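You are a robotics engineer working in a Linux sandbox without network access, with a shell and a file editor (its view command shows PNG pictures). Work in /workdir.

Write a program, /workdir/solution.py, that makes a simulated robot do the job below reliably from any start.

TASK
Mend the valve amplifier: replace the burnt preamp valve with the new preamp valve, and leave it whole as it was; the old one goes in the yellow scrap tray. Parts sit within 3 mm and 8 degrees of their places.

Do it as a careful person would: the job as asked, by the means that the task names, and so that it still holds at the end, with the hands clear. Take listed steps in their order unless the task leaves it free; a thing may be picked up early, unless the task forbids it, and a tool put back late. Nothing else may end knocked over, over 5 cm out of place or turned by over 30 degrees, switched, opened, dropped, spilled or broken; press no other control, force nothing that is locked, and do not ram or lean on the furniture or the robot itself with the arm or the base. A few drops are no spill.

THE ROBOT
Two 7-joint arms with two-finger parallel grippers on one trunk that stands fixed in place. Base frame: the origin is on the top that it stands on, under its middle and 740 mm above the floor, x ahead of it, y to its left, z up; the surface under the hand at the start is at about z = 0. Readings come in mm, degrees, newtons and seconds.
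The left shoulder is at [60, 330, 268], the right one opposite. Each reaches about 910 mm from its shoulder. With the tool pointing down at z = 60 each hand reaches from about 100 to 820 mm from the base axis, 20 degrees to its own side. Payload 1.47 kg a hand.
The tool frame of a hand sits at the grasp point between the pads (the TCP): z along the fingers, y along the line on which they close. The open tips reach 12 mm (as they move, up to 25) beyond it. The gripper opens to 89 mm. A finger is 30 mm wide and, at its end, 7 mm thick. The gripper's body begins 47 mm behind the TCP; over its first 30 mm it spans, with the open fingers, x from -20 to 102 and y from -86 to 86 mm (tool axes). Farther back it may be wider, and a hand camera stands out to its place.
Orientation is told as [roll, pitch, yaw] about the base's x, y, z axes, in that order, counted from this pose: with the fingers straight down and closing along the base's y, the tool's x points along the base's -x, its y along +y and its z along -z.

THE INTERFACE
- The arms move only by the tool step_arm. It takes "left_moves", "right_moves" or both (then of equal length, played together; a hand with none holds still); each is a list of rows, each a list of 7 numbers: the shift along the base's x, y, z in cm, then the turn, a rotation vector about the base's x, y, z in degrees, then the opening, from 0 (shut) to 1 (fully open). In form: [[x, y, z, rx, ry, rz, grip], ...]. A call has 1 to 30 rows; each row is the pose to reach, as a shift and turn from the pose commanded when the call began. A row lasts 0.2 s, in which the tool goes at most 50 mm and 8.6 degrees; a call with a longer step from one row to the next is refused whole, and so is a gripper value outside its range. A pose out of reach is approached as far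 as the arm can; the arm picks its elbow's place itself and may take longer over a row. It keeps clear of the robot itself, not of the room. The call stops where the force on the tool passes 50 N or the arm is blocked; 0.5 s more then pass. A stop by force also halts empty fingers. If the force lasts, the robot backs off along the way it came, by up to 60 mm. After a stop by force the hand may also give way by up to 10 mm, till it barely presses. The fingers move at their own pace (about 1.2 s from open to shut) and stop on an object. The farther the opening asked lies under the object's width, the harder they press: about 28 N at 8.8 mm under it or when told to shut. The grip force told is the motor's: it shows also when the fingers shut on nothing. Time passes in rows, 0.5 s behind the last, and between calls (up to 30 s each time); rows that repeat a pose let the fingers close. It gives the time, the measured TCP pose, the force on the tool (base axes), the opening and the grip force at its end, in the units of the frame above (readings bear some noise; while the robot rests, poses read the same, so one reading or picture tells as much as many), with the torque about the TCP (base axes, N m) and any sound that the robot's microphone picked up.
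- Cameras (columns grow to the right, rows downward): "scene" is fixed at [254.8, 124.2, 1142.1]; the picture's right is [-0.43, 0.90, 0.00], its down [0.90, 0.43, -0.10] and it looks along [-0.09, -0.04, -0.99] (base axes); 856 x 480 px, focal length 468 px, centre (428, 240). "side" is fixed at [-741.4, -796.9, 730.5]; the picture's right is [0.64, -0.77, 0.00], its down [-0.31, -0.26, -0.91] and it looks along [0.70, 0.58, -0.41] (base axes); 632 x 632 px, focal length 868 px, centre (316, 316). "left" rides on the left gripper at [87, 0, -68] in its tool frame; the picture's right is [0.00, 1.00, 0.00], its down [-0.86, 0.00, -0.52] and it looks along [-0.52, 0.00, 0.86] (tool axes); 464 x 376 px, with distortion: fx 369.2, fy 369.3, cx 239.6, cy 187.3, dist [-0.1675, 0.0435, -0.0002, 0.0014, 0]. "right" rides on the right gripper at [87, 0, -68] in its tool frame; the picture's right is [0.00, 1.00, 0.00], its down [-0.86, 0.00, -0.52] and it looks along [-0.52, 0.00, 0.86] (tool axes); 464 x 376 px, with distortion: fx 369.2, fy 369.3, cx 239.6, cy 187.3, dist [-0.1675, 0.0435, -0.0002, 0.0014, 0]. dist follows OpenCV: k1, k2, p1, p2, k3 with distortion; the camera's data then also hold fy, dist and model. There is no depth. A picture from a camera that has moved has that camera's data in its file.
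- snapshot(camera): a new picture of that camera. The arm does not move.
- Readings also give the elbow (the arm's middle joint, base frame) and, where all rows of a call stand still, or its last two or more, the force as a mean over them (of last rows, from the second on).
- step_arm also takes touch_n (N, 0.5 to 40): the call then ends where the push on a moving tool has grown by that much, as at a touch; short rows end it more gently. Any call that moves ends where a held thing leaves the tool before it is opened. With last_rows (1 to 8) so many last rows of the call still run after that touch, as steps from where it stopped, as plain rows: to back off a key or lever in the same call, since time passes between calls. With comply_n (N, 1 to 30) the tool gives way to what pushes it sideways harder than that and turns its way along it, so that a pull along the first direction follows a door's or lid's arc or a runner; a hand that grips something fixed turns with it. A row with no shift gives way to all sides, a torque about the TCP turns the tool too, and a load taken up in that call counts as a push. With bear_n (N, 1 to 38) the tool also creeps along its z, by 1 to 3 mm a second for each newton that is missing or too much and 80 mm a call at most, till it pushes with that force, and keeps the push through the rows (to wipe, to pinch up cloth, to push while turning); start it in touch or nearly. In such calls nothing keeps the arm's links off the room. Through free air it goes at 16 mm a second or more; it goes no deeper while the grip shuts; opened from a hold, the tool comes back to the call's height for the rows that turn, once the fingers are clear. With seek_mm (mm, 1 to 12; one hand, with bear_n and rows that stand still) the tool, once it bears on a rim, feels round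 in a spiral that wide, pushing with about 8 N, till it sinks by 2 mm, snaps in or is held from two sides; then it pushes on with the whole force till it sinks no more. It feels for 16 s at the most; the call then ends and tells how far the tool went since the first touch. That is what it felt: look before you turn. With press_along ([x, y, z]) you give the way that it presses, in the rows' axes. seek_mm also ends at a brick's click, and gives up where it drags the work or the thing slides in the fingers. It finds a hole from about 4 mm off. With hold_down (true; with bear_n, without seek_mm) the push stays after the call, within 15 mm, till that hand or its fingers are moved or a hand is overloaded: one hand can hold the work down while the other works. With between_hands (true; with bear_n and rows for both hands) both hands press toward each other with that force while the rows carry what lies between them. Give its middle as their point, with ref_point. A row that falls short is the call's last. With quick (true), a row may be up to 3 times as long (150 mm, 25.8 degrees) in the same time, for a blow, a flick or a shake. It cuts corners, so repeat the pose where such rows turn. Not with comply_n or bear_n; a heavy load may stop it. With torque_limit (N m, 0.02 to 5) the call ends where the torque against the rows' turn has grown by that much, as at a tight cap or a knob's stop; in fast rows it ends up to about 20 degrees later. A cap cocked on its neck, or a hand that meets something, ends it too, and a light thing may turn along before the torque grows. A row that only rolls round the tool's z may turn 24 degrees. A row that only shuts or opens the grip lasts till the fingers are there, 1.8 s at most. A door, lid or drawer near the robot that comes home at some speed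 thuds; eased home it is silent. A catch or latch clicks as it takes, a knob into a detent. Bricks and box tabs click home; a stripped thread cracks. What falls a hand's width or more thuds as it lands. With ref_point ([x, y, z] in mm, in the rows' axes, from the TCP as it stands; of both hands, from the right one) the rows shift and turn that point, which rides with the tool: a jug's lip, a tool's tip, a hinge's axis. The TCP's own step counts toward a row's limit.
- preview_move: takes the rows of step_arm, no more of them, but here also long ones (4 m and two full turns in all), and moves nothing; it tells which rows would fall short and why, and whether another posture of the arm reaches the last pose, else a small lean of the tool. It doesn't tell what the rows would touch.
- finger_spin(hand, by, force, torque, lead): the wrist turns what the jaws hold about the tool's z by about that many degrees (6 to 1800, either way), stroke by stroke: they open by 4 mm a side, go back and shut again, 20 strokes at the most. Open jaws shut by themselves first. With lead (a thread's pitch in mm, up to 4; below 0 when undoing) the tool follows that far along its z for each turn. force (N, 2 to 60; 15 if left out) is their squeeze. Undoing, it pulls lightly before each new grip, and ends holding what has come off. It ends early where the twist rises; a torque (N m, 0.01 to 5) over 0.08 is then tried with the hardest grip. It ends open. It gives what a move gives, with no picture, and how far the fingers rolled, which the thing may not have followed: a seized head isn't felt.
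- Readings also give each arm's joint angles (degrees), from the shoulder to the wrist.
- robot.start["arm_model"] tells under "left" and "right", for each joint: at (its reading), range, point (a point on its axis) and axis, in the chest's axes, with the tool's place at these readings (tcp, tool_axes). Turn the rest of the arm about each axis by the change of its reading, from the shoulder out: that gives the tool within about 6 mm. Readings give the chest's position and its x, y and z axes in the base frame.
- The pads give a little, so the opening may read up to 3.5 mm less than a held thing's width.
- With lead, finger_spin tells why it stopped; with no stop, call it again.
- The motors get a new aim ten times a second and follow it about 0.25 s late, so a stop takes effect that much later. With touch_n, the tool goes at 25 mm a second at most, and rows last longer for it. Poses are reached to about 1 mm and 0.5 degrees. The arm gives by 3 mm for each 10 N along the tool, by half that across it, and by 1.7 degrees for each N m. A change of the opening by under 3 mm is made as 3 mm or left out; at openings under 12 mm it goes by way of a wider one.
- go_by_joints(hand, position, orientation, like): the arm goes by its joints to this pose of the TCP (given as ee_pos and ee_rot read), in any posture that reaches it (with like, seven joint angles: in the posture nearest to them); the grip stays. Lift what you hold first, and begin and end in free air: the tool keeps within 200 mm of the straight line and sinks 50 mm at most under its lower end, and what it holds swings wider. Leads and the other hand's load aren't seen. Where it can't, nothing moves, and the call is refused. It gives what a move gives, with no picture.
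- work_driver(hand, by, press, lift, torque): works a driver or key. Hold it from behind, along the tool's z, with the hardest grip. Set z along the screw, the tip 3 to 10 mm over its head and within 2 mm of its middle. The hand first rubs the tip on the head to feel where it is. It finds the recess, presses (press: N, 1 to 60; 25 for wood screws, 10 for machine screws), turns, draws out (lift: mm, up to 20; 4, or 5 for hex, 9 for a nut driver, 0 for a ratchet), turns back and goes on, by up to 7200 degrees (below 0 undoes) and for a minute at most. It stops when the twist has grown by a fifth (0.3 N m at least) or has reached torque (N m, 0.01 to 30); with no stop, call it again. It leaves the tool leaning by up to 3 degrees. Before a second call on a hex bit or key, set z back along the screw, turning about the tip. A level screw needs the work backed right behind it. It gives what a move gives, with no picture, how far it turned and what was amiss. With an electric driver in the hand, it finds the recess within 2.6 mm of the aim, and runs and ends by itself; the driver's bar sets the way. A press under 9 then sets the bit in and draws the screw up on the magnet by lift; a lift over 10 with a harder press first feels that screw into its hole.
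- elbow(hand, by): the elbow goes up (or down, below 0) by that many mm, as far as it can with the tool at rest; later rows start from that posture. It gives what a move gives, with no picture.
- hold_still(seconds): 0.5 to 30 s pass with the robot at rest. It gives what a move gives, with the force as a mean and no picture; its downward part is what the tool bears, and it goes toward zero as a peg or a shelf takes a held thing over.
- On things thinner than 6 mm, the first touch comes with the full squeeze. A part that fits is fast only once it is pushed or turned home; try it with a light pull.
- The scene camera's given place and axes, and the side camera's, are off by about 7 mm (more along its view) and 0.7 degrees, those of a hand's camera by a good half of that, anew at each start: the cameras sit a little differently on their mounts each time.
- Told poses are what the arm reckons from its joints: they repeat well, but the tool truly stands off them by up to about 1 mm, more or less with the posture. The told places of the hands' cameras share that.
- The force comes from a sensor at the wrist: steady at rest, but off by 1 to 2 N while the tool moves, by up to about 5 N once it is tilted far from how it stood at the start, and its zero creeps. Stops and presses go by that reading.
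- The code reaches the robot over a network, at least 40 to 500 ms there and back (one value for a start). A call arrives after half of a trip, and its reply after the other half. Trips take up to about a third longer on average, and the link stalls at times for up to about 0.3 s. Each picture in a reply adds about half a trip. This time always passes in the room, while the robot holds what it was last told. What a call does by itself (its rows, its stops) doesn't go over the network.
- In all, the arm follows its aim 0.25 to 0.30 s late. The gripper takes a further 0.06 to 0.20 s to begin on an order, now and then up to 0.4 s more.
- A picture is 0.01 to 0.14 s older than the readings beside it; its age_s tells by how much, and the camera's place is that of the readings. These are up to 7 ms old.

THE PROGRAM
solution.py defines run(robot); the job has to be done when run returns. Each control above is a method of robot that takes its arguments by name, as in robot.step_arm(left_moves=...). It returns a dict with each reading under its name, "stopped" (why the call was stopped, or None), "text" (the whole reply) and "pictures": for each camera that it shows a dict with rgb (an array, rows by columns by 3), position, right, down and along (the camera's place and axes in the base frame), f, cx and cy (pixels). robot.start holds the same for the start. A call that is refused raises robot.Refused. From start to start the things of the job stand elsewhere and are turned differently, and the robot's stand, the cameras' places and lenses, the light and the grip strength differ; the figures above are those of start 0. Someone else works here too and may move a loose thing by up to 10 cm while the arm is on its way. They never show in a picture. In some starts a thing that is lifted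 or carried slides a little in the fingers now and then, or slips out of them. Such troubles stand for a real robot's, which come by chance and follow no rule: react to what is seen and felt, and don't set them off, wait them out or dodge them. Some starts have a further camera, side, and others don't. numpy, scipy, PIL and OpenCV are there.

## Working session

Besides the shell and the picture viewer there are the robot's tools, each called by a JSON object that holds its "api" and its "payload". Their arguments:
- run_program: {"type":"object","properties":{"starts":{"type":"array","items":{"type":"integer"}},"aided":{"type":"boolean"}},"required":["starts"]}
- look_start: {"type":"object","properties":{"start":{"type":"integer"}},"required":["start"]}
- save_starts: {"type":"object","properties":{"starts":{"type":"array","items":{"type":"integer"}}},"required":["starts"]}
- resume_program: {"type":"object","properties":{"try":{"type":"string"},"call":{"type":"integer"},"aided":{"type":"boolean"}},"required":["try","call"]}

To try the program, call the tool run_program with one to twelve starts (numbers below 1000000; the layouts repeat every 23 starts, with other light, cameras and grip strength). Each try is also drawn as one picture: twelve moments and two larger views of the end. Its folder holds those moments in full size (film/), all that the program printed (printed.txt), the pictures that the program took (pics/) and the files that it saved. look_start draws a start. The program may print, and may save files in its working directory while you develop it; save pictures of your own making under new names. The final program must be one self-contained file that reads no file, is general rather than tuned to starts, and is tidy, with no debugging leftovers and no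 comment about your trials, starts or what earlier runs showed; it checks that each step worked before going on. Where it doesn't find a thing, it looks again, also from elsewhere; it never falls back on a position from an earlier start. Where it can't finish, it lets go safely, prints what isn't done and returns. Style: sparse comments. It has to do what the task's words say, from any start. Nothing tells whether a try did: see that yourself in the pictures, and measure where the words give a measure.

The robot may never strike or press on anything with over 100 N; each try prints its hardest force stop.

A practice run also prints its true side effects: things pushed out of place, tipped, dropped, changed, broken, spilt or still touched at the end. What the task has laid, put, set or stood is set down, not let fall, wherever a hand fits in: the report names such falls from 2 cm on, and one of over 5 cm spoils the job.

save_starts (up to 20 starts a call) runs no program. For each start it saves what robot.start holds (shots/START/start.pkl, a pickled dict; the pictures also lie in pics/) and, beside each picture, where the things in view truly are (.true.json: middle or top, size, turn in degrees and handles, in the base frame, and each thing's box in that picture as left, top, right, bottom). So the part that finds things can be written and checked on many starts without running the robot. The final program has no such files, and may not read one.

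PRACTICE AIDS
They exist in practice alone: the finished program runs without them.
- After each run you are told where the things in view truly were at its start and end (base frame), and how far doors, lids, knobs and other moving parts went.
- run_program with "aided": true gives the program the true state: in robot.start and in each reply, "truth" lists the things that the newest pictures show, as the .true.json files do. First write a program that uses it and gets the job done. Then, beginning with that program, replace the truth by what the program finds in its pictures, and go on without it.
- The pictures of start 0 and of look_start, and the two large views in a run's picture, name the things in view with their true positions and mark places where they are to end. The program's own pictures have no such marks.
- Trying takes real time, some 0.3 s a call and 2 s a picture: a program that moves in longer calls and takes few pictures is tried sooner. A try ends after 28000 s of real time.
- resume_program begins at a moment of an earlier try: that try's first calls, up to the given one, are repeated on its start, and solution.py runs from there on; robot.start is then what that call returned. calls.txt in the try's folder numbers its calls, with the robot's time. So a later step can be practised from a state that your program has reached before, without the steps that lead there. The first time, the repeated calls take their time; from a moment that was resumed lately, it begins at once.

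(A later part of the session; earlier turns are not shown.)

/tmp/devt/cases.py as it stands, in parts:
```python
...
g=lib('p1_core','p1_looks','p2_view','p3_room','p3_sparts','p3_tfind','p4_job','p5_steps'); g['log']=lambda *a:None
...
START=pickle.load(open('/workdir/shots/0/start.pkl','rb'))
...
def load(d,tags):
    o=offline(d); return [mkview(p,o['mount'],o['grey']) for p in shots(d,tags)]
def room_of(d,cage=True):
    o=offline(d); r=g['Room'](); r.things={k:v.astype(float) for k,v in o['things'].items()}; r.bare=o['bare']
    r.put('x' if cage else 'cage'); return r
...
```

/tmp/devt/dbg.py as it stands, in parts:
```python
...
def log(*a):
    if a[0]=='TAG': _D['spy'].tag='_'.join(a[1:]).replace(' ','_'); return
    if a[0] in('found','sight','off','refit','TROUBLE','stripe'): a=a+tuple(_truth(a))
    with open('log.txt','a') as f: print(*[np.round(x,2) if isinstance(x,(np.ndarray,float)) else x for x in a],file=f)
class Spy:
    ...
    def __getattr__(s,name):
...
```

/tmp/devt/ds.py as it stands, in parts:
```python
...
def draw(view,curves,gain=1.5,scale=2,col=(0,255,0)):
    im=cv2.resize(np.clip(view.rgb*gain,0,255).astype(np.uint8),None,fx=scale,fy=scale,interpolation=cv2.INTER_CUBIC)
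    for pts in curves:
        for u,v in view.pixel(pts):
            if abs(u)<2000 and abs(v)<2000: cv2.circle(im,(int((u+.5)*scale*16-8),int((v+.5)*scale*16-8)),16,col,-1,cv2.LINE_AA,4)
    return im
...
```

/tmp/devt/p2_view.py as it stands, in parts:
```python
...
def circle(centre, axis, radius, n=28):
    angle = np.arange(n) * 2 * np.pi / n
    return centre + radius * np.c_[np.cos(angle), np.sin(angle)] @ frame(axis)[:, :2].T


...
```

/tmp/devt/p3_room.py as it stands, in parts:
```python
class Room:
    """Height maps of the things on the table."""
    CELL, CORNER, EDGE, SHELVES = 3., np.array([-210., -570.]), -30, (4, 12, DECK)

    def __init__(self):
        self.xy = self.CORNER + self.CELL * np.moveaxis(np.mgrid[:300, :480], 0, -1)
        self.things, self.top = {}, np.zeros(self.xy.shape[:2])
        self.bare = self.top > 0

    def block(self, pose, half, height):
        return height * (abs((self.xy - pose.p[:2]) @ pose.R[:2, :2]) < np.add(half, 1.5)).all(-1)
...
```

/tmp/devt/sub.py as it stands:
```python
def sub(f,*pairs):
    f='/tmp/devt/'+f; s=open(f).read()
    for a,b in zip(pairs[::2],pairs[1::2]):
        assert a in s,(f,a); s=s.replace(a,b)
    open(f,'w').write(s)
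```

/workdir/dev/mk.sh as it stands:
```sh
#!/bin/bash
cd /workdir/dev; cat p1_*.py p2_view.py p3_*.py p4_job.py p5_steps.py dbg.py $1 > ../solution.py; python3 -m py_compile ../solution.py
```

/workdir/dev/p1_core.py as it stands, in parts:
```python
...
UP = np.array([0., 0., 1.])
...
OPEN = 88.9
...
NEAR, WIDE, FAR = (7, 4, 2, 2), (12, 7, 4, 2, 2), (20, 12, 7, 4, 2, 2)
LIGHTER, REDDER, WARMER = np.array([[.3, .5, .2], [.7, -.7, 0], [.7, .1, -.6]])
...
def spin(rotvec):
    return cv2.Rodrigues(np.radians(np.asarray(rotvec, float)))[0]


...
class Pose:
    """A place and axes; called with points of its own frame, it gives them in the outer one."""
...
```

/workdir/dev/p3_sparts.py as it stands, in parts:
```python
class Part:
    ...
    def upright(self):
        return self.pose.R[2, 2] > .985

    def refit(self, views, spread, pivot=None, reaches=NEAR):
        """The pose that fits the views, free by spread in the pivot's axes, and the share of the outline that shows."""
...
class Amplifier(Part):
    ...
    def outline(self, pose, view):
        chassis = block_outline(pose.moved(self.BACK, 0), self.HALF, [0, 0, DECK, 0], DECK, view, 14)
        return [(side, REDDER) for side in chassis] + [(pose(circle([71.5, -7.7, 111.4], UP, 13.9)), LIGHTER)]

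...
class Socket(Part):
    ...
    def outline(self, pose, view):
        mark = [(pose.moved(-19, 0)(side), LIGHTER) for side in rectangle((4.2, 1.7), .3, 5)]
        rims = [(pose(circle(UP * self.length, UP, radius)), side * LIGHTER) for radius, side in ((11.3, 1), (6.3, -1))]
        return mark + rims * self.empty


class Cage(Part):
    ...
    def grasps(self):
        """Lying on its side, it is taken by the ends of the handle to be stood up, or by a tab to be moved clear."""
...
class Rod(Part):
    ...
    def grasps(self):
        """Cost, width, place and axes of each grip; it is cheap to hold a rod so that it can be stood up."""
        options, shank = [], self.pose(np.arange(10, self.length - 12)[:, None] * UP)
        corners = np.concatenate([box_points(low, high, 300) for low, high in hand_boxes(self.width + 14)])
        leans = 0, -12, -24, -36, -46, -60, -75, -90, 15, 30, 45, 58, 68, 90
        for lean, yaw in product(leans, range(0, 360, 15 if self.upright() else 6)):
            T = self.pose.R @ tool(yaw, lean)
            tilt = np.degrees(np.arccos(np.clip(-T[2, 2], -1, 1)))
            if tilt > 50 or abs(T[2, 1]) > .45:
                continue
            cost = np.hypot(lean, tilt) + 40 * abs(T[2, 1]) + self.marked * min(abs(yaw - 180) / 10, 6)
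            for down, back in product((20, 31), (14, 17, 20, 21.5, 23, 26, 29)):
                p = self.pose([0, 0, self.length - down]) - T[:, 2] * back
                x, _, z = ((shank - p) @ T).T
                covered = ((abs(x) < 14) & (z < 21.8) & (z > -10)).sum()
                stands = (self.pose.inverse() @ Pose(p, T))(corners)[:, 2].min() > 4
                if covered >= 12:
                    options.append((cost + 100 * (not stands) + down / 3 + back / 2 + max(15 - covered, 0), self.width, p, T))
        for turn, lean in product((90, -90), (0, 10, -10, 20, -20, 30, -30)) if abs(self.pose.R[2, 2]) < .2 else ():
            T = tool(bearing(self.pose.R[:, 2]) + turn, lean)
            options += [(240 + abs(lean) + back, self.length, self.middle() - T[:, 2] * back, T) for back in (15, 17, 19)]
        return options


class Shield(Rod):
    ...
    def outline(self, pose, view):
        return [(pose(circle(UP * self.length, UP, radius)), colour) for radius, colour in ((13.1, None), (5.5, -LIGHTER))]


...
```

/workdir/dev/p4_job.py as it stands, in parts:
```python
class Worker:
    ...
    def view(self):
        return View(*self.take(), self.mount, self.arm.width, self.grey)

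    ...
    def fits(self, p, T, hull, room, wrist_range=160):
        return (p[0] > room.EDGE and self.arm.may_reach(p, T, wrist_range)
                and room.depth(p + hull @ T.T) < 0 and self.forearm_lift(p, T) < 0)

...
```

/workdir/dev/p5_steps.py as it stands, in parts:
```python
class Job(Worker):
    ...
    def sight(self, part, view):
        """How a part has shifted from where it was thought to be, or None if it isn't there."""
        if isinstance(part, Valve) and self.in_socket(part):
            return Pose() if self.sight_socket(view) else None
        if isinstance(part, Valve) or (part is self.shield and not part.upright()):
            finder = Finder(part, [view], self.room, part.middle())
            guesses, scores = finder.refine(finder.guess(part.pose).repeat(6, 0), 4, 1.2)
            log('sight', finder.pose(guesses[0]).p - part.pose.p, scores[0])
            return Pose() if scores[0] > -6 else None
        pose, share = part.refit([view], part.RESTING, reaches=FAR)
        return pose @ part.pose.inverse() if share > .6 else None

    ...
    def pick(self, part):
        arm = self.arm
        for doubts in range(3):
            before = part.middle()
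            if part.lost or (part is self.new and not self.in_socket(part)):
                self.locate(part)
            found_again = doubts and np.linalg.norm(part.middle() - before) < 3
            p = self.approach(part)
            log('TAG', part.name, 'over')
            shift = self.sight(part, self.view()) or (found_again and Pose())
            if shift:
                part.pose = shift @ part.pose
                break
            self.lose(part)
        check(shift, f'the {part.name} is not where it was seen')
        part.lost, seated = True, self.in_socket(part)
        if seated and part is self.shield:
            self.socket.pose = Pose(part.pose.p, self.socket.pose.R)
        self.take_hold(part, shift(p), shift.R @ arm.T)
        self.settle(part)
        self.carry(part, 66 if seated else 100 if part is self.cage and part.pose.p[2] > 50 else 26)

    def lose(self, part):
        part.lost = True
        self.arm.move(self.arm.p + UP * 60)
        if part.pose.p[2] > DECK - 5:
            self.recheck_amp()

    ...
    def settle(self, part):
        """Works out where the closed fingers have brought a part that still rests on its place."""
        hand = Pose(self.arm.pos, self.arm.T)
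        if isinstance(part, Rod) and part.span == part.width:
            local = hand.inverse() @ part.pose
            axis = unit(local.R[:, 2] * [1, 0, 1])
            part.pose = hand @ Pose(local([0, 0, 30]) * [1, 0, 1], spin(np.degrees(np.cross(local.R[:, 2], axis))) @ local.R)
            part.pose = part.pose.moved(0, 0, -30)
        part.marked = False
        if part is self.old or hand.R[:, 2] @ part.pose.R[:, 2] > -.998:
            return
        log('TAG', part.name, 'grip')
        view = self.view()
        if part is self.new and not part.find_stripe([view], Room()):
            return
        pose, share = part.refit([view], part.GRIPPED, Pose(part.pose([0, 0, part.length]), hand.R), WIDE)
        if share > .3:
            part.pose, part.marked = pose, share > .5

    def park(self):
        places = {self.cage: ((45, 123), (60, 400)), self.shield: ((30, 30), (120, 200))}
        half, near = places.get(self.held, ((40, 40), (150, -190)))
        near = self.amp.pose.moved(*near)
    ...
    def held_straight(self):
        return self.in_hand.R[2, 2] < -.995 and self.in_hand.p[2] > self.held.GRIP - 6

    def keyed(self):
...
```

```bash
cd /workdir/dev; python3 - <<'E'
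from sub import sub
sub('p3_sparts.py',
"""        return [(pose(circle(UP * self.length, UP, radius)), colour) for radius, colour in ((13.1, None), (5.5, -LIGHTER))]
""",
"""        if pose.R[2, 2] < 0:
            return [(circle(pose.p, UP, 11.8), -LIGHTER)]
        return [(pose(circle(UP * self.length, UP, radius)), colour) for radius, colour in ((13.1, None), (5.5, -LIGHTER))]

    def find_mouth(self, view):
        \"\"\"Turns the pose over if the view shows the shield standing on its head.\"\"\"
        other = Shield()
        other.pose = self.pose @ Pose(UP * self.length, spin([180, 0, 0]))
        pose, share = other.refit([view], self.RESTING, reaches=FAR)
        if share > .75:
            self.pose = pose
        return share > .75
""",
"""        leans = 0, -12, -24, -36, -46, -60, -75, -90, 15, 30, 45, 58, 68, 90
        for lean, yaw in product(leans, range(0, 360, 15 if self.upright() else 6)):
""",
"""        leans = 0, -12, -24, -36, -46, -60, -75, -90, -135, 15, 30, 45, 58, 68, 90, 135
        for lean, yaw in product(leans, range(0, 360, 15 if self.upright() else 6)):
""")
sub('p3_room.py',"np.array([-210., -570.]), -30,","np.array([-210., -570.]), -72,")
sub('p5_steps.py',
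"""        if isinstance(part, Valve) or (part is self.shield and not part.upright()):
""",
"""        if isinstance(part, Valve) or (part is self.shield and abs(part.pose.R[2, 2]) < .985):
""",
"""            shift = self.sight(part, self.view()) or (found_again and Pose())
            if shift:
                part.pose = shift @ part.pose
                break
            self.lose(part)
""",
"""            view = self.view()
            shift = self.sight(part, view)
            if not shift and part is self.shield and part.upright() and part.find_mouth(view):
                continue
            shift = shift or (found_again and Pose())
            if shift:
                part.pose = shift @ part.pose
                break
            self.lose(part)
""")
E
cat > t_mouth.py <<'E'
from cases import *
n=0
for d in ['040_start268']+[x.split('/')[-1] for x in sorted(glob.glob('/workdir/runs/03[45]_*'))+sorted(glob.glob('/workdir/runs/040_*'))]:
    out=[]
    for v in load(d,['shield_over']):
        T=[t for t in v.info['truth'] if t['name']=='valve shield']
        if not T or T[0]['tilt'] not in(0,1,180): continue
        t=T[0]; s=g['Shield'](); s.pose=g['Pose'](np.array(t['centre'])-[1,1,29.])
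        up=s.refit([v],s.RESTING,reaches=g['FAR'])[1]
        s.pose=s.pose@g['Pose']([0,0,57],g['spin']([180,0,0])); p,dn=s.refit([v],s.RESTING,reaches=g['FAR'])
        out.append((t['tilt'],round(up,2),round(dn,2)))
    print(d,*[tuple(map(float,o)) for o in out],flush=True)
E
OMP_NUM_THREADS=1 timeout 570 python3 t_mouth.py
```

```text
040_start268 (0.0, 1.0, 0.12) (0.0, 0.65, 0.11) (180.0, 0.22, 0.46)
034_start235 (0.0, 1.0, 0.08) (0.0, 0.98, 0.11)
034_start237 (0.0, 1.0, 0.14) (0.0, 0.98, 0.08)
034_start238 (0.0, 1.0, 0.11) (0.0, 1.0, 0.07)
034_start239 (0.0, 1.0, 0.26) (0.0, 0.96, 0.13)
034_start240 (0.0, 1.0, 0.14) (0.0, 0.76, 0.17)
034_start241 (0.0, 1.0, 0.07) (0.0, 1.0, 0.07)
034_start242 (0.0, 1.0, 0.14) (0.0, 0.96, 0.12)
034_start243 (0.0, 1.0, 0.08) (0.0, 0.73, 0.11)
034_start244 (0.0, 1.0, 0.14) (0.0, 1.0, 0.16)
034_start245 (0.0, 1.0, 0.11) (0.0, 1.0, 0.07)
034_start246 (0.0, 1.0, 0.07) (0.0, 1.0, 0.07)
034_start258 (0.0, 1.0, 0.11) (0.0, 1.0, 0.13)
035_start247 (0.0, 1.0, 0.07) (0.0, 1.0, 0.07)
035_start248 (0.0, 0.98, 0.07) (0.0, 0.99, 0.11)
035_start249 (0.0, 0.98, 0.09) (0.0, 1.0, 0.12)
035_start250 (0.0, 1.0, 0.14) (0.0, 0.91, 0.11)
035_start251 (0.0, 1.0, 0.11) (0.0, 0.75, 0.14)
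035_start252 (0.0, 1.0, 0.09) (0.0, 1.0, 0.11)
035_start253 (0.0, 1.0, 0.12) (0.0, 0.99, 0.07)
035_start254 (0.0, 1.0, 0.08) (0.0, 1.0, 0.07)
035_start255 (0.0, 1.0, 0.07) (0.0, 0.82, 0.36)
035_start256 (0.0, 1.0, 0.07) (0.0, 0.87, 0.14) (0.0, 0.91, 0.11)
035_start257 (0.0, 1.0, 0.1) (0.0, 0.84, 0.14)
035_start259 (0.0, 1.0, 0.07) (0.0, 0.81, 0.14)
040_start260 (0.0, 1.0, 0.11) (0.0, 1.0, 0.1)
040_start261 (0.0, 1.0, 0.07) (0.0, 0.98, 0.13)
040_start262 (0.0, 1.0, 0.13) (0.0, 1.0, 0.08)
040_start263 (0.0, 1.0, 0.12) (0.0, 0.77, 0.14)
040_start264 (0.0, 0.98, 0.19) (0.0, 1.0, 0.11)
040_start265 (0.0, 1.0, 0.11) (0.0, 1.0, 0.11)
040_start266 (0.0, 1.0, 0.13) (0.0, 0.83, 0.12)
040_start267 (0.0, 1.0, 0.11) (0.0, 1.0, 0.08)
040_start268 (0.0, 1.0, 0.12) (0.0, 0.65, 0.11) (180.0, 0.22, 0.46)
040_start269 (0.0, 1.0, 0.13) (0.0, 1.0, 0.08)
040_start271 (0.0, 1.0, 0.09)
040_start272 (0.0, 1.0, 0.11) (0.0, 0.99, 0.11)
```

```bash
cd /workdir/dev; cat > t_mouth2.py <<'E'
from cases import *
v=load('040_start268',['shield_over'])[-1]
t=[t for t in v.info['truth'] if t['name']=='valve shield'][0]
for r in (11,11.3,11.5,11.8,12.1):
  for reaches in (g['FAR'],g['WIDE']):
    s=g['Shield'](); s.pose=g['Pose'](np.array(t['centre'])+[-1,-1,28.],g['spin']([180,0,0]))
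    s.outline=lambda pose,view:[(g['circle'](pose.p,g['UP'],r),-g['LIGHTER'])]
    p,sh=s.refit([v],s.RESTING,reaches=reaches); print(r,p.p.round(1),round(sh,2))
    if r==11.5: im=draw(v,[c for c,_ in s.outline(p,v)],scale=3)
cv2.imwrite('/tmp/m.png',im[500:900,500:950,::-1])
E
python3 t_mouth2.py
```

```text
11 [164.1 647.9  57. ] 1.0
11 [164.1 647.9  57. ] 1.0
11.3 [164.2 648.   57. ] 1.0
11.3 [164.2 648.   57. ] 1.0
11.5 [164.4 648.2  57. ] 0.61
11.5 [164.4 648.2  57. ] 0.64
11.8 [164.7 648.5  57. ] 0.46
11.8 [164.6 648.5  57. ] 0.46
12.1 [165.2 647.6  57. ] 0.25
12.1 [164.1 646.8  57. ] 0.39
```

View /tmp/m.png

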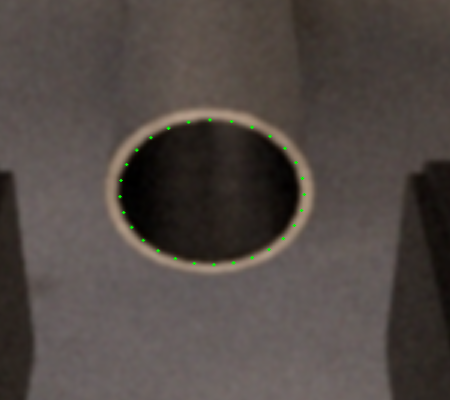

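```bash
cd /workdir/dev; sed -i 's/circle(pose.p, UP, 11.8)/circle(pose.p, UP, 11.15)/; s/if share > .75:/if share > .65:/; s/return share > .75/return share > .65/' p3_sparts.py; cat > hook_flip.py <<'E'

def hook(job):
    rng=np.random.default_rng(int(job.robot.start['pictures']['left']['rgb'].sum()))
    spy=job.robot; real=spy.__getattr__('step_arm')
    plan=[['shield',0,int(rng.integers(12,20))]]
    log('PLAN',plan); st=dict(last=None,count={},flips=0)
    def step(**kw):
        part=job.held; rows=kw['left_moves']
        if part is not st['last'] and part: st['count'][part.name]=st['count'].get(part.name,-1)+1
        st['last']=part
        for pl in plan:
            if part and pl[0]==part.name and st['count'][part.name]>=pl[1] and len(kw)==1 and rows[0][6]==0 and len(rows)>2:
                if pl[2]>=len(rows): pl[2]-=len(rows); continue
                k=pl[2]; plan.remove(pl)
                rows=rows[:k]+[r[:6]+[(part.span+12)/OPEN] for r in (rows+rows[-1:]*2)[k:k+2]]
                real(left_moves=rows); o=real(left_moves=[[0,0,0,0,0,0,0]]); log('DROP',part.name,o['left_ee_pos'])
                return dict(o,stopped='left the tool')
        return real(**kw)
    spy.step_arm=step
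    loc=job.locate_rod
    def locate_rod(rod,count):
        v=loc(rod,count)
        if not rod.upright() and not st['flips']:
            st['flips']+=1; rod.pose=rod.pose@Pose(UP*57,spin([0,180,0])); log('FLIPPED')
        return v
    job.locate_rod=locate_rod
    job.scrap_old_valve=job.fit_new_valve=job.put_cage_on=lambda:None
E
./mk.sh hook_flip.py; OMP_NUM_THREADS=1 timeout 570 python3 t_mouth.py | head -14
```

```text
040_start268 (0.0, 1.0, 0.14) (0.0, 0.65, 0.13) (180.0, 0.22, 1.0)
034_start235 (0.0, 1.0, 0.14) (0.0, 0.98, 0.11)
034_start237 (0.0, 1.0, 0.16) (0.0, 0.98, 0.13)
034_start238 (0.0, 1.0, 0.14) (0.0, 1.0, 0.11)
034_start239 (0.0, 1.0, 0.19) (0.0, 0.96, 0.13)
034_start240 (0.0, 1.0, 0.15) (0.0, 0.76, 0.16)
034_start241 (0.0, 1.0, 0.11) (0.0, 1.0, 0.07)
034_start242 (0.0, 1.0, 0.17) (0.0, 0.96, 0.11)
034_start243 (0.0, 1.0, 0.15) (0.0, 0.73, 0.11)
034_start244 (0.0, 1.0, 0.16) (0.0, 1.0, 0.14)
034_start245 (0.0, 1.0, 0.15) (0.0, 1.0, 0.08)
034_start246 (0.0, 1.0, 0.07) (0.0, 1.0, 0.07)
034_start258 (0.0, 1.0, 0.14) (0.0, 1.0, 0.11)
035_start247 (0.0, 1.0, 0.11) (0.0, 1.0, 0.11)Traceback (most recent call last):
  File "/workdir/dev/t_mouth.py", line 12, in <module>
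    print(d,*[tuple(map(float,o)) for o in out],flush=True)
    ~~~~~^^^^^^^^^^^^^^^^^^^^^^^^^^^^^^^^^^^^^^^^^^^^^^^^^^
BrokenPipeError: [Errno 32] Broken pipe
Exception ignored on flushing sys.stdout:
BrokenPipeError: [Errno 32] Broken pipe
```

{"api": "run_program", "payload": {"starts": [0,1,2,3,4,6], "aided": true}}

```text
start 0: the program ran to its end; ended at 154 s after 102 calls; force stops 0; side effects: none; picture: runs/041_start0/film.png
truly, at the start (base frame, mm): new preamp valve middle [107.0, -235.0, 39.0], turned -140.0 degrees; power valve middle [135.0, 20.0, 100.0], turned -90.0 degrees; rectifier valve middle [135.0, -36.0, 96.0], turned -90.0 degrees; valve shield middle [135.0, 76.0, 89.0], turned -90.0 degrees; valve cage middle [135.0, 20.0, 115.0], turned -90.0 degrees; yellow scrap tray top [265.0, -332.0, 4.0], turned 90.0 degrees; amplifier leaflet middle [458.0, 176.0, 133.0], turned -109.0 degrees; valve amplifier middle [158.0, 20.0, 59.0], turned -90.0 degrees; blue mini plug middle [374.0, -152.0, 5.0], turned 90.0 degrees; blue harness lead middle [449.0, -170.0, 2.0]; blue mini plug middle [374.0, -188.0, 5.0], turned 90.0 degrees; blue mini plug middle [374.0, -222.0, 5.0], turned 90.0 degrees; blue harness lead middle [449.0, -240.0, 2.0]; blue mini plug middle [374.0, -258.0, 5.0], turned 90.0 degrees
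truly, at the end (base frame, mm): new preamp valve middle [107.0, -235.0, 39.0], turned -140.0 degrees; power valve middle [135.0, 20.0, 100.0], turned -90.0 degrees; rectifier valve middle [135.0, -36.0, 96.0], turned -90.0 degrees; valve shield middle [135.0, 76.0, 89.0], turned 132.0 degrees; valve cage middle [294.0, 483.0, 55.0], turned -90.0 degrees; burnt preamp valve middle [135.0, 76.0, 89.0], turned -90.0 degrees; yellow scrap tray top [265.0, -332.0, 4.0], turned 90.0 degrees; valve amplifier middle [158.0, 20.0, 59.0], turned -90.0 degrees; amplifier leaflet middle [458.0, 176.0, 133.0], turned -109.0 degrees; spare valve board middle [111.0, -202.0, 11.0], turned -77.0 degrees
Trouble: the arm was stopped on its way.
The amplifier is mended.

start 1: the program ran to its end; ended at 127 s after 81 calls; force stops 0; side effects: none; picture: runs/041_start1/film.png
truly, at the start (base frame, mm): new preamp valve middle [131.0, -202.0, 39.0], turned -113.0 degrees; valve cage middle [135.0, 20.0, 115.0], turned -90.0 degrees; yellow scrap tray top [265.0, -332.0, 4.0], turned 90.0 degrees; amplifier leaflet middle [460.0, 141.0, 133.0], turned -88.0 degrees; valve amplifier middle [158.0, 20.0, 59.0], turned -90.0 degrees; yellow scrap tray middle [265.0, -332.0, 13.0], turned -90.0 degrees; blue mini plug middle [374.0, -152.0, 5.0], turned 90.0 degrees; blue mini plug middle [374.0, -258.0, 5.0], turned 90.0 degrees; blue mini plug middle [374.0, -292.0, 5.0], turned 90.0 degrees; blue mini plug middle [374.0, -222.0, 5.0], turned 90.0 degrees; blue mini plug middle [374.0, -328.0, 5.0], turned 90.0 degrees; blue mini plug middle [374.0, -188.0, 5.0], turned 90.0 degrees
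truly, at the end (base frame, mm): new preamp valve middle [131.0, -202.0, 39.0], turned -113.0 degrees; power valve middle [135.0, 20.0, 100.0], turned -90.0 degrees; rectifier valve middle [135.0, -36.0, 96.0], turned -90.0 degrees; valve shield middle [135.0, 76.0, 89.0], turned -88.0 degrees; valve cage middle [288.0, 491.0, 55.0], turned -90.0 degrees; burnt preamp valve middle [135.0, 76.0, 89.0], turned -90.0 degrees; yellow scrap tray top [265.0, -332.0, 4.0], turned 90.0 degrees; valve amplifier middle [158.0, 20.0, 59.0], turned -90.0 degrees; amplifier leaflet middle [460.0, 141.0, 133.0], turned -88.0 degrees; spare valve board middle [88.0, -197.0, 11.0], turned -93.0 degrees
Trouble: the arm was stopped on its way.
The amplifier is mended.

start 2: the program ran to its end; ended at 146 s after 79 calls; force stops 0; side effects: none; picture: runs/041_start2/film.png
truly, at the start (base frame, mm): new preamp valve middle [115.0, -221.0, 39.0], turned 76.0 degrees; valve cage middle [135.0, 70.0, 115.0], turned -90.0 degrees; yellow scrap tray top [265.0, -282.0, 4.0], turned 90.0 degrees; amplifier leaflet middle [466.0, 230.0, 133.0], turned -84.0 degrees; blue mini plug middle [374.0, -208.0, 5.0], turned 90.0 degrees; blue mini plug middle [374.0, -172.0, 5.0], turned 90.0 degrees; blue mini plug middle [374.0, -242.0, 5.0], turned 90.0 degrees; blue mini plug middle [374.0, -138.0, 5.0], turned 90.0 degrees; blue mini plug middle [374.0, -278.0, 5.0], turned 90.0 degrees; blue mini plug middle [374.0, -102.0, 5.0], turned 90.0 degrees; yellow scrap tray middle [265.0, -282.0, 13.0], turned -90.0 degrees; blue harness lead middle [449.0, -189.0, 2.0]; blue harness lead middle [449.0, -259.0, 2.0]; blue harness lead middle [449.0, -119.0,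 2.0]; valve amplifier middle [158.0, 70.0, 59.0], turned -90.0 degrees; spare valve board middle [127.0, -186.0, 11.0], turned -105.0 degrees
truly, at the end (base frame, mm): new preamp valve middle [115.0, -221.0, 39.0], turned 76.0 degrees; power valve middle [135.0, 70.0, 100.0], turned -90.0 degrees; rectifier valve middle [135.0, 14.0, 96.0], turned -90.0 degrees; valve shield middle [135.0, 126.0, 89.0], turned -54.0 degrees; valve cage middle [255.0, 532.0, 55.0], turned -90.0 degrees; burnt preamp valve middle [135.0, 126.0, 89.0], turned -90.0 degrees; yellow scrap tray top [265.0, -282.0, 4.0], turned 90.0 degrees; valve amplifier middle [158.0, 70.0, 59.0], turned -90.0 degrees; amplifier leaflet middle [466.0, 230.0, 133.0], turned -84.0 degrees; spare valve board middle [127.0, -186.0, 11.0], turned -105.0 degrees
Trouble: the shield did not come up.
The amplifier is mended.

start 3: the program ran to its end; ended at 171 s after 107 calls; force stops 0; side effects: none; picture: runs/041_start3/film.png
truly, at the start (base frame, mm): new preamp valve middle [148.0, -101.0, 27.0], turned -39.0 degrees; power valve middle [135.0, 70.0, 100.0], turned -90.0 degrees; rectifier valve middle [135.0, 14.0, 96.0], turned -90.0 degrees; valve shield middle [135.0, 126.0, 89.0], turned -90.0 degrees; valve cage middle [135.0, 70.0, 115.0], turned -90.0 degrees; yellow scrap tray top [265.0, -282.0, 4.0], turned 90.0 degrees; amplifier leaflet middle [450.0, 165.0, 133.0], turned -97.0 degrees; blue mini plug middle [374.0, -138.0, 5.0], turned 90.0 degrees; blue mini plug middle [374.0, -172.0, 5.0], turned 90.0 degrees; blue mini plug middle [374.0, -102.0, 5.0], turned 90.0 degrees; blue mini plug middle [374.0, -208.0, 5.0], turned 90.0 degrees;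 blue mini plug middle [374.0, -242.0, 5.0], turned 90.0 degrees; blue harness lead middle [449.0, -119.0, 2.0]; blue harness lead middle [449.0, -189.0, 2.0]; blue mini plug middle [374.0, -278.0, 5.0], turned 90.0 degrees; blue harness lead middle [449.0, -259.0, 2.0]
truly, at the end (base frame, mm): new preamp valve middle [148.0, -101.0, 27.0], turned -39.0 degrees; power valve middle [135.0, 70.0, 100.0], turned -90.0 degrees; rectifier valve middle [135.0, 14.0, 96.0], turned -90.0 degrees; valve shield middle [135.0, 126.0, 89.0], turned 147.0 degrees; valve cage middle [255.0, 530.0, 55.0], turned -90.0 degrees; burnt preamp valve middle [136.0, 126.0, 89.0], turned -90.0 degrees; yellow scrap tray top [265.0, -282.0, 4.0], turned 90.0 degrees; valve amplifier middle [158.0, 70.0, 59.0], turned -90.0 degrees; amplifier leaflet middle [450.0, 165.0, 133.0], turned -97.0 degrees; spare valve board middle [92.0, -160.0, 11.0], turned -92.0 degrees
Trouble: the arm was stopped on its way.
The amplifier is mended.

start 4: the program ran to its end; ended at 126 s after 78 calls; force stops 0; side effects: none; picture: runs/041_start4/film.png
truly, at the start (base frame, mm): new preamp valve middle [142.0, -214.0, 27.0], turned 44.0 degrees; valve cage middle [135.0, 70.0, 115.0], turned -90.0 degrees; yellow scrap tray top [265.0, -282.0, 4.0], turned 90.0 degrees; amplifier leaflet middle [453.0, 154.0, 133.0], turned -87.0 degrees; valve amplifier middle [158.0, 70.0, 59.0], turned -90.0 degrees; blue mini plug middle [374.0, -138.0, 5.0], turned 90.0 degrees; blue mini plug middle [374.0, -172.0, 5.0], turned 90.0 degrees; blue mini plug middle [374.0, -102.0, 5.0], turned 90.0 degrees
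truly, at the end (base frame, mm): new preamp valve middle [142.0, -214.0, 27.0], turned 44.0 degrees; power valve middle [135.0, 70.0, 100.0], turned -90.0 degrees; rectifier valve middle [135.0, 14.0, 96.0], turned -90.0 degrees; valve shield middle [135.0, 126.0, 89.0], turned -90.0 degrees; valve cage middle [255.0, 531.0, 55.0], turned -90.0 degrees; burnt preamp valve middle [135.0, 126.0, 89.0], turned -90.0 degrees; yellow scrap tray top [265.0, -282.0, 4.0], turned 90.0 degrees; valve amplifier middle [158.0, 70.0, 59.0], turned -90.0 degrees; amplifier leaflet middle [453.0, 154.0, 133.0], turned -87.0 degrees; spare valve board middle [90.0, -156.0, 11.0], turned -84.0 degrees
Trouble: the shield did not come up.
The amplifier is mended.

start 6: the program ran to its end; ended at 113 s after 71 calls; force stops 0; side effects: none; picture: runs/041_start6/film.png
truly, at the start (base frame, mm): new preamp valve middle [83.0, -166.0, 39.0], turned -61.0 degrees; valve cage middle [135.0, 70.0, 115.0], turned -90.0 degrees; yellow scrap tray top [265.0, -282.0, 4.0], turned 90.0 degrees; amplifier leaflet middle [457.0, 176.0, 133.0], turned -93.0 degrees; blue mini plug middle [374.0, -102.0, 5.0], turned 90.0 degrees; blue mini plug middle [374.0, -138.0, 5.0], turned 90.0 degrees; blue mini plug middle [374.0, -172.0, 5.0], turned 90.0 degrees; blue harness lead middle [449.0, -120.0, 2.0]; blue mini plug middle [374.0, -208.0, 5.0], turned 90.0 degrees; blue harness lead middle [449.0, -190.0, 2.0]; blue mini plug middle [374.0, -242.0, 5.0], turned 90.0 degrees; blue mini plug middle [374.0, -278.0, 5.0], turned 90.0 degrees; blue harness lead middle [449.0, -260.0, 2.0]; yellow scrap tray middle [265.0, -282.0, 13.0], turned -90.0 degrees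; valve amplifier middle [158.0, 70.0, 59.0], turned -90.0 degrees; spare valve board middle [110.0, -146.0, 11.0], turned -102.0 degrees
truly, at the end (base frame, mm): new preamp valve middle [83.0, -166.0, 39.0], turned -61.0 degrees; power valve middle [135.0, 70.0, 100.0], turned -90.0 degrees; rectifier valve middle [135.0, 14.0, 96.0], turned -90.0 degrees; valve shield middle [168.0, 168.0, 89.0], turned -69.0 degrees; valve cage middle [255.0, 530.0, 55.0], turned -90.0 degrees; burnt preamp valve middle [135.0, 126.0, 89.0], turned -90.0 degrees; yellow scrap tray top [265.0, -282.0, 4.0], turned 90.0 degrees; valve amplifier middle [158.0, 70.0, 59.0], turned -90.0 degrees; amplifier leaflet middle [457.0, 176.0, 133.0], turned -93.0 degrees; spare valve board middle [110.0, -146.0, 11.0], turned -102.0 degrees
Trouble: the arm was stopped on its way.
Trouble: the shield is out of reach.
Trouble: the shield is out of reach.
Trouble: the shield is out of reach.
Trouble: the shield is out of reach.
Trouble: the shield is out of reach.
Not done: take the shield off, put the burnt valve in the scrap tray, fit the new valve, put the shield back, put the cage back.
```

```bash
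cd /workdir/runs; for s in 0 1 2 3 4 6; do echo "== $s"; sed -n '/DROP/,$p' 041_start$s/log.txt | grep -E 'DROP|FLIP|found|grasp|refit shield|sight|TROUBLE' | cut -c1-150; done; tail -30 041_start6/log.txt | cut -c1-200
```

```text
== 0
DROP shield [166.9, 166.5, 168.2]
TROUBLE the arm was stopped on its way | T [147.0, 140.0, 89.0] -74.0 0
found [149.39 140.6   60.    -6.22   0.  ] 2.78 | T [147.0, 140.0, 89.0] -74.0 0
grasp 13.71 44 [149.39 140.6  111.  ] [  0.     0.   123.43]
refit shield 1 [-1.98 -0.56 -0.   -0.   -0.   -0.  ] 0.87 | T [147.0, 140.0, 89.0] -74.0 0
refit shield 1 [ 0.23 -0.08  0.   -0.    0.   -0.  ] 0.98 | T [147.0, 140.0, 89.0] -74.0 0
grasp 13.74 44 [270.19 245.73  50.6 ] [   0.      0.   -164.98]
refit shield 1 [-0.71 -0.16 -0.    0.   -0.    0.  ] 0.94 | T [269.0, 246.0, 29.0] -33.0 0
refit shield 1 [ 0.06 -0.04  0.    0.    0.   -0.  ] 0.86 | T [269.0, 246.0, 29.0] -33.0 0
refit shield 1 [ 0.01 -0.   -0.05 -0.01  0.07 -0.  ] 0.98 | T [135.0, 76.0, 161.0] 133.0 0
refit shield 1 [ 0.82 -0.06 -0.6  -0.19  0.53  0.  ] 0.98 | T [135.0, 76.0, 161.0] 133.0 0
refit shield 1 [ 0.75 -0.05 -0.56 -0.19  0.57  0.  ] 0.98 | T [135.0, 76.0, 161.0] 133.0 0
refit shield 1 [-0.06  0.27  0.4   0.   -0.    0.  ] 1.0 | T [135.0, 76.0, 89.0] 132.0 0
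== 1
DROP shield [135.4, 89.1, 193.8]
TROUBLE the arm was stopped on its way | T [135.0, 76.0, 90.0] -88.0 0
refit shield 1 [ 1.06 -0.28  0.    0.   -0.    0.  ] 0.89 | T [135.0, 76.0, 90.0] -88.0 0
refit shield 1 [-0.26  0.04 -0.   -0.   -0.    0.  ] 0.87 | T [135.0, 76.0, 90.0] -88.0 0
grasp 13.67 44 [276.26 231.26  49.4 ] [ 0.   -0.   90.11]
refit shield 1 [ 0.18  0.12  0.    0.   -0.    0.  ] 0.81 | T [276.0, 230.0, 29.0] 2.0 0
refit shield 1 [-0.42  0.05 -0.    0.   -0.    0.  ] 0.87 | T [276.0, 230.0, 29.0] 2.0 0
refit shield 1 [ 0.07 -0.01 -0.04  0.02 -0.43  0.  ] 0.91 | T [134.0, 76.0, 163.0] -88.0 0
refit shield 1 [ 1.09 -0.08 -0.81  0.33 -0.29 -0.  ] 0.97 | T [134.0, 76.0, 163.0] -88.0 0
refit shield 1 [ 1.07 -0.08 -0.79  0.32 -0.28 -0.  ] 0.95 | T [134.0, 76.0, 163.0] -88.0 0
refit shield 1 [-0.16  0.25 -0.63  0.   -0.   -0.  ] 0.98 | T [135.0, 76.0, 89.0] -88.0 0
== 2
DROP shield [134.5, 126.2, 179.4]
TROUBLE the shield did not come up | T [135.0, 126.0, 90.0] -85.0 0
refit shield 1 [ 1.48 -0.09  0.    0.   -0.   -0.  ] 1.0 | T [135.0, 126.0, 90.0] -85.0 0
refit shield 1 [ 0.68 -0.07 -0.   -0.   -0.    0.  ] 0.79 | T [135.0, 126.0, 90.0] -84.0 0
grasp 16.74 44 [284.9  287.89  49.9 ] [ 0.    0.   30.11]
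refit shield 1 [ 0.22  0.04 -0.   -0.    0.   -0.  ] 1.0 | T [285.0, 288.0, 29.0] -24.0 0
refit shield 1 [ 0.47 -0.16  0.   -0.    0.   -0.  ] 1.0 | T [285.0, 288.0, 29.0] -24.0 0
refit shield 1 [ 0.02  0.    0.01 -0.01  0.18 -0.  ] 0.93 | T [135.0, 127.0, 162.0] -54.0 0
refit shield 1 [ 0.82 -0.02 -0.63 -0.18  0.88 -0.  ] 0.98 | T [135.0, 127.0, 162.0] -54.0 0
refit shield 1 [ 0.81 -0.01 -0.62 -0.19  0.84 -0.  ] 0.98 | T [135.0, 127.0, 162.0] -54.0 0
refit shield 1 [-0.24  0.1  -1.15  0.   -0.    0.  ] 1.0 | T [135.0, 126.0, 89.0] -54.0 0
== 3
DROP shield [162.2, 205.2, 168.4]
TROUBLE the arm was stopped on its way | T [153.0, 192.0, 89.0] -54.0 0
found [155.46 191.8   60.    17.92   0.  ] 2.8 | T [153.0, 192.0, 89.0] -54.0 0
grasp 13.75 44 [155.46 191.8  111.  ] [  0.     0.   138.43]
refit shield 1 [-2.1  -0.34 -0.   -0.   -0.    0.  ] 0.89 | T [153.0, 192.0, 89.0] -54.0 0
refit shield 1 [ 0.71  0.03  0.    0.    0.   -0.  ] 0.82 | T [153.0, 192.0, 89.0] -54.0 0
grasp 13.71 44 [273.02 287.77  51.2 ] [  -0.      0.   -165.08]
refit shield 1 [-0.54  0.37 -0.    0.   -0.   -0.  ] 0.9 | T [272.0, 288.0, 29.0] -12.0 0
refit shield 1 [ 0.16  0.04 -0.    0.    0.   -0.  ] 0.68 | T [272.0, 289.0, 29.0] -12.0 0
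refit shield 1 [ 0.01 -0.    0.03  0.    0.24 -0.  ] 0.71 | T [136.0, 126.0, 161.0] 153.0 0
refit shield 1 [ 0.66  0.04 -0.21  0.15  2.4   0.  ] 0.82 | T [136.0, 126.0, 161.0] 153.0 0
refit shield 1 [-0.78  0.   -4.46  0.01  1.75 -0.  ] 0.04 | T [136.0, 126.0, 161.0] 153.0 0
refit shield 1 [-0.15 -0.04  0.14  0.   -0.   -0.  ] 1.0 | T [135.0, 126.0, 89.0] 147.0 0
== 4
DROP shield [135.4, 125.7, 179.3]
TROUBLE the shield did not come up | T [135.0, 126.0, 90.0] -90.0 0
refit shield 1 [ 0.81  0.04  0.    0.   -0.    0.  ] 0.96 | T [135.0, 126.0, 90.0] -90.0 0
refit shield 1 [-0.38  0.18 -0.   -0.   -0.   -0.  ] 0.7 | T [135.0, 126.0, 90.0] -90.0 0
grasp 13.67 44 [269.52 279.03  49.6 ] [ 0.    0.   90.01]
refit shield 1 [ 0.38 -0.47  0.    0.    0.    0.  ] 0.79 | T [269.0, 278.0, 29.0] 0.0 0
refit shield 1 [-0.6   0.08 -0.    0.   -0.   -0.  ] 0.77 | T [270.0, 278.0, 29.0] 0.0 0
refit shield 1 [ 0.05  0.   -0.1  -0.   -0.4   0.  ] 0.74 | T [135.0, 126.0, 162.0] -90.0 0
refit shield 1 [ 0.95  0.01 -0.77 -0.06 -0.28  0.  ] 0.79 | T [135.0, 126.0, 162.0] -90.0 0
refit shield 1 [ 0.92  0.01 -0.75 -0.09 -0.33  0.  ] 0.79 | T [135.0, 126.0, 162.0] -90.0 0
refit shield 1 [-0.42  0.24 -0.84  0.   -0.    0.  ] 1.0 | T [135.0, 126.0, 89.0] -90.0 0
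== 6
DROP shield [180.4, 180.0, 196.3]
TROUBLE the arm was stopped on its way | T [168.0, 168.0, 89.0] -69.0 0
found [167.37 166.18  60.    -2.03   0.  ] 2.33 | T [168.0, 168.0, 89.0] -69.0 0
TROUBLE the shield is out of reach | T [168.0, 168.0, 89.0] -69.0 0
TROUBLE the shield is out of reach | T [168.0, 168.0, 89.0] -69.0 0
TROUBLE the shield is out of reach | T [168.0, 168.0, 89.0] -69.0 0
TROUBLE the shield is out of reach | T [168.0, 168.0, 89.0] -69.0 0
TROUBLE the shield is out of reach | T [168.0, 168.0, 89.0] -69.0 0
45 step l t 73.6 [180.4, 180.0, 196.3] [-0.1, -0.1, 29.2] F [-0.1, 0.0, -0.2] M [-0.01, -0.02, -0.01] w 0.0 J [71, -64, -16, 165, -15, 78, -83]  
DROP shield [180.4, 180.0, 196.3]
TROUBLE the arm was stopped on its way | T [168.0, 168.0, 89.0] -69.0 0
46 step l t 75.7 [180.4, 179.2, 260.4] [-0.2, -0.2, 29.2] F [-0.5, 0.1, -0.5] M [-0.01, -0.07, 0.0] w 0.0 J [73, -63, -14, 155, -12, 87, -83]  
47 step l t 77.5 [180.4, 179.3, 260.0] [-0.1, -0.1, 29.2] F [-0.5, 0.0, -0.5] M [0.0, -0.08, 0.0] w 56.0 J [73, -63, -14, 155, -12, 87, -83]  
49 step l t 80.4 [143.8, 189.0, 283.0] [-0.1, 0.0, -15.1] F [-0.1, -0.3, 0.1] M [0.05, -0.01, 0.0] w 56.0 J [90, -70, -15, 152, -14, 97, -112]  
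50 snap shield_far
52 step l t 82.9 [98.0, 156.9, 260.0] [0.1, 0.2, 15.0] F [-0.4, 0.0, -0.4] M [-0.01, -0.05, 0.0] w 56.0 J [85, -65, -4, 156, -4, 88, -81]  
53 snap shield_far
55 step l t 85.8 [114.6, 63.1, 226.0] [0.0, -0.1, 59.9] F [-0.2, 0.1, -0.3] M [-0.01, -0.03, 0.0] w 56.0 J [71, -40, 5, 151, 3, 69, -45]  
56 snap shield_far
lead [166.67 167.29  60.    -6.34   0.  ] 2.66
58 step l t 92.0 [187.4, 163.5, 207.9] [0.2, 0.1, 164.9] F [-0.5, -0.1, -0.2] M [0.01, -0.07, 0.01] w 56.0 J [37, -58, 12, 162, 11, 75, 26]  
59 snap shield_near
61 step l t 96.2 [162.8, 147.2, 207.5] [0.1, 0.2, 75.1] F [-0.3, 0.2, -0.5] M [-0.03, -0.03, 0.0] w 56.0 J [64, -57, -3, 162, -2, 74, -41]  
62 snap shield_near
64 step l t 100.3 [145.9, 172.7, 207.6] [0.1, 0.3, -14.9] F [-0.5, -0.1, -0.3] M [0.02, -0.08, 0.01] w 56.0 J [88, -70, -20, 164, -19, 85, -111]  
65 snap shield_near
found [167.37 166.18  60.    -2.03   0.  ] 2.33 | T [168.0, 168.0, 89.0] -69.0 0
TROUBLE the shield is out of reach | T [168.0, 168.0, 89.0] -69.0 0
66 step l t 105.1 [146.3, 172.2, 260.1] [0.0, 0.2, -14.8] F [-0.6, -0.1, -0.4] M [0.02, -0.08, 0.0] w 56.0 J [91, -68, -17, 155, -16, 91, -110]  
TROUBLE the shield is out of reach | T [168.0, 168.0, 89.0] -69.0 0
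67 step l t 106.8 [146.2, 172.3, 259.8] [0.1, 0.3, -14.8] F [-0.5, -0.2, -0.3] M [0.02, -0.06, 0.01] w 56.0 J [91, -68, -17, 155, -16, 91, -110]  
TROUBLE the shield is out of reach | T [168.0, 168.0, 89.0] -69.0 0
68 step l t 108.6 [146.2, 172.3, 259.8] [0.1, 0.3, -14.8] F [-0.4, -0.1, -0.3] M [0.02, -0.06, 0.0] w 56.0 J [91, -68, -17, 155, -16, 91, -110]  
TROUBLE the shield is out of reach | T [168.0, 168.0, 89.0] -69.0 0
69 step l t 110.1 [146.2, 172.3, 259.8] [0.1, 0.3, -14.8] F [-0.4, -0.1, -0.4] M [0.02, -0.05, 0.0] w 56.0 J [91, -68, -17, 155, -16, 91, -110]  
TROUBLE the shield is out of reach | T [168.0, 168.0, 89.0] -69.0 0
70 step l t 112.1 [146.2, 172.3, 259.8] [0.1, 0.3, -14.8] F [-0.3, -0.1, -0.4] M [0.01, -0.04, 0.0] w 56.0 J [91, -68, -17, 155, -16, 91, -110]  
71 step l t 113.4 [146.0, 172.2, 319.6] [0.0, 0.2, -14.8] F [-0.3, 0.0, -0.2] M [0.01, -0.03, 0.0] w 56.0 J [92, -64, -15, 144, -13, 98, -111]  
```

```bash
cd /workdir/dev; python3 - <<'E'
from sub import sub
sub('p3_sparts.py',
"""            for down, back in product((20, 31), (14, 17, 20, 21.5, 23, 26, 29)):
                p = self.pose([0, 0, self.length - down]) - T[:, 2] * back
""",
"""            for down, back, aside in product((20, 31), (14, 17, 20, 21.5, 23, 26, 29), (0,) if lean else (0, 9, -9)):
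                p = self.pose([0, 0, self.length - down]) - T @ [aside, 0, back]
""",
"""                    options.append((cost + 100 * (not stands) + down / 3 + back / 2 + max(15 - covered, 0), self.width, p, T))
""",
"""                    flaws = 100 * (not stands) + 8 * abs(aside) + down / 3 + back / 2 + max(15 - covered, 0)
                    options.append((cost + flaws, self.width, p, T))
""")
sub('p5_steps.py',
"""        return self.in_hand.R[2, 2] < -.995 and self.in_hand.p[2] > self.held.GRIP - 6
""",
"""        x, _, z = self.in_hand([0, 0, self.held.GRIP])
        return self.in_hand.R[2, 2] < -.995 and abs(x) < 6 and z > -6
""")
sub('hook_flip.py','rng.integers(12,20)','rng.integers(21,25)')
E
cat > t_side.py <<'E'
from cases import *
import time
d='041_start6'
job=g['Job'](types.SimpleNamespace(start=START)); job.room=room_of(d,False)
s=job.shield
for xy in [(168,168),(169,150),(169,120),(168,0),(150,150),(160,100),(165,40),(200,90)]:
    s.pose=g['Pose']([*xy,60]); t=time.time(); G=s.grasps(); out=[]
    for play,m in ((18,1.5),(11,1.5),(8,0)):
        hull=job.hull(26+play,m); ok=[(round(c),p.round(0).tolist()) for c,w,p,T in G if job.fits(p,T,hull,job.room,178)]
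        out.append((len(ok),min(ok) if ok else None))
    print(xy,len(G),out,round(time.time()-t,1))
E
python3 t_side.py; ./mk.sh hook_flip.py
```

```text
(168, 168) 1920 [(18, (86, [159.0, 168.0, 111.0])), (18, (86, [159.0, 168.0, 111.0])), (39, (67, [155.0, 168.0, 109.0]))] 1.4
(169, 150) 1920 [(10, (86, [160.0, 150.0, 111.0])), (8, (86, [160.0, 150.0, 111.0])), (20, (76, [154.0, 150.0, 107.0]))] 1.3
(169, 120) 1920 [(89, (14, [169.0, 120.0, 111.0])), (32, (86, [160.0, 118.0, 111.0])), (57, (14, [169.0, 120.0, 111.0]))] 1.4
(168, 0) 1920 [(69, (14, [168.0, 0.0, 111.0])), (62, (14, [168.0, 0.0, 111.0])), (86, (14, [168.0, 0.0, 111.0]))] 1.4
(150, 150) 1920 [(238, (14, [150.0, 150.0, 111.0])), (220, (14, [150.0, 150.0, 111.0])), (477, (14, [150.0, 150.0, 111.0]))] 1.6
(160, 100) 1920 [(173, (14, [160.0, 100.0, 111.0])), (172, (14, [160.0, 100.0, 111.0])), (207, (14, [160.0, 100.0, 111.0]))] 1.5
(165, 40) 1920 [(0, None), (0, None), (35, (31, [168.0, 40.0, 111.0]))] 1.4
(200, 90) 1920 [(15, (18, [200.0, 90.0, 114.0])), (10, (67, [203.0, 77.0, 109.0])), (48, (14, [200.0, 90.0, 111.0]))] 1.3
```

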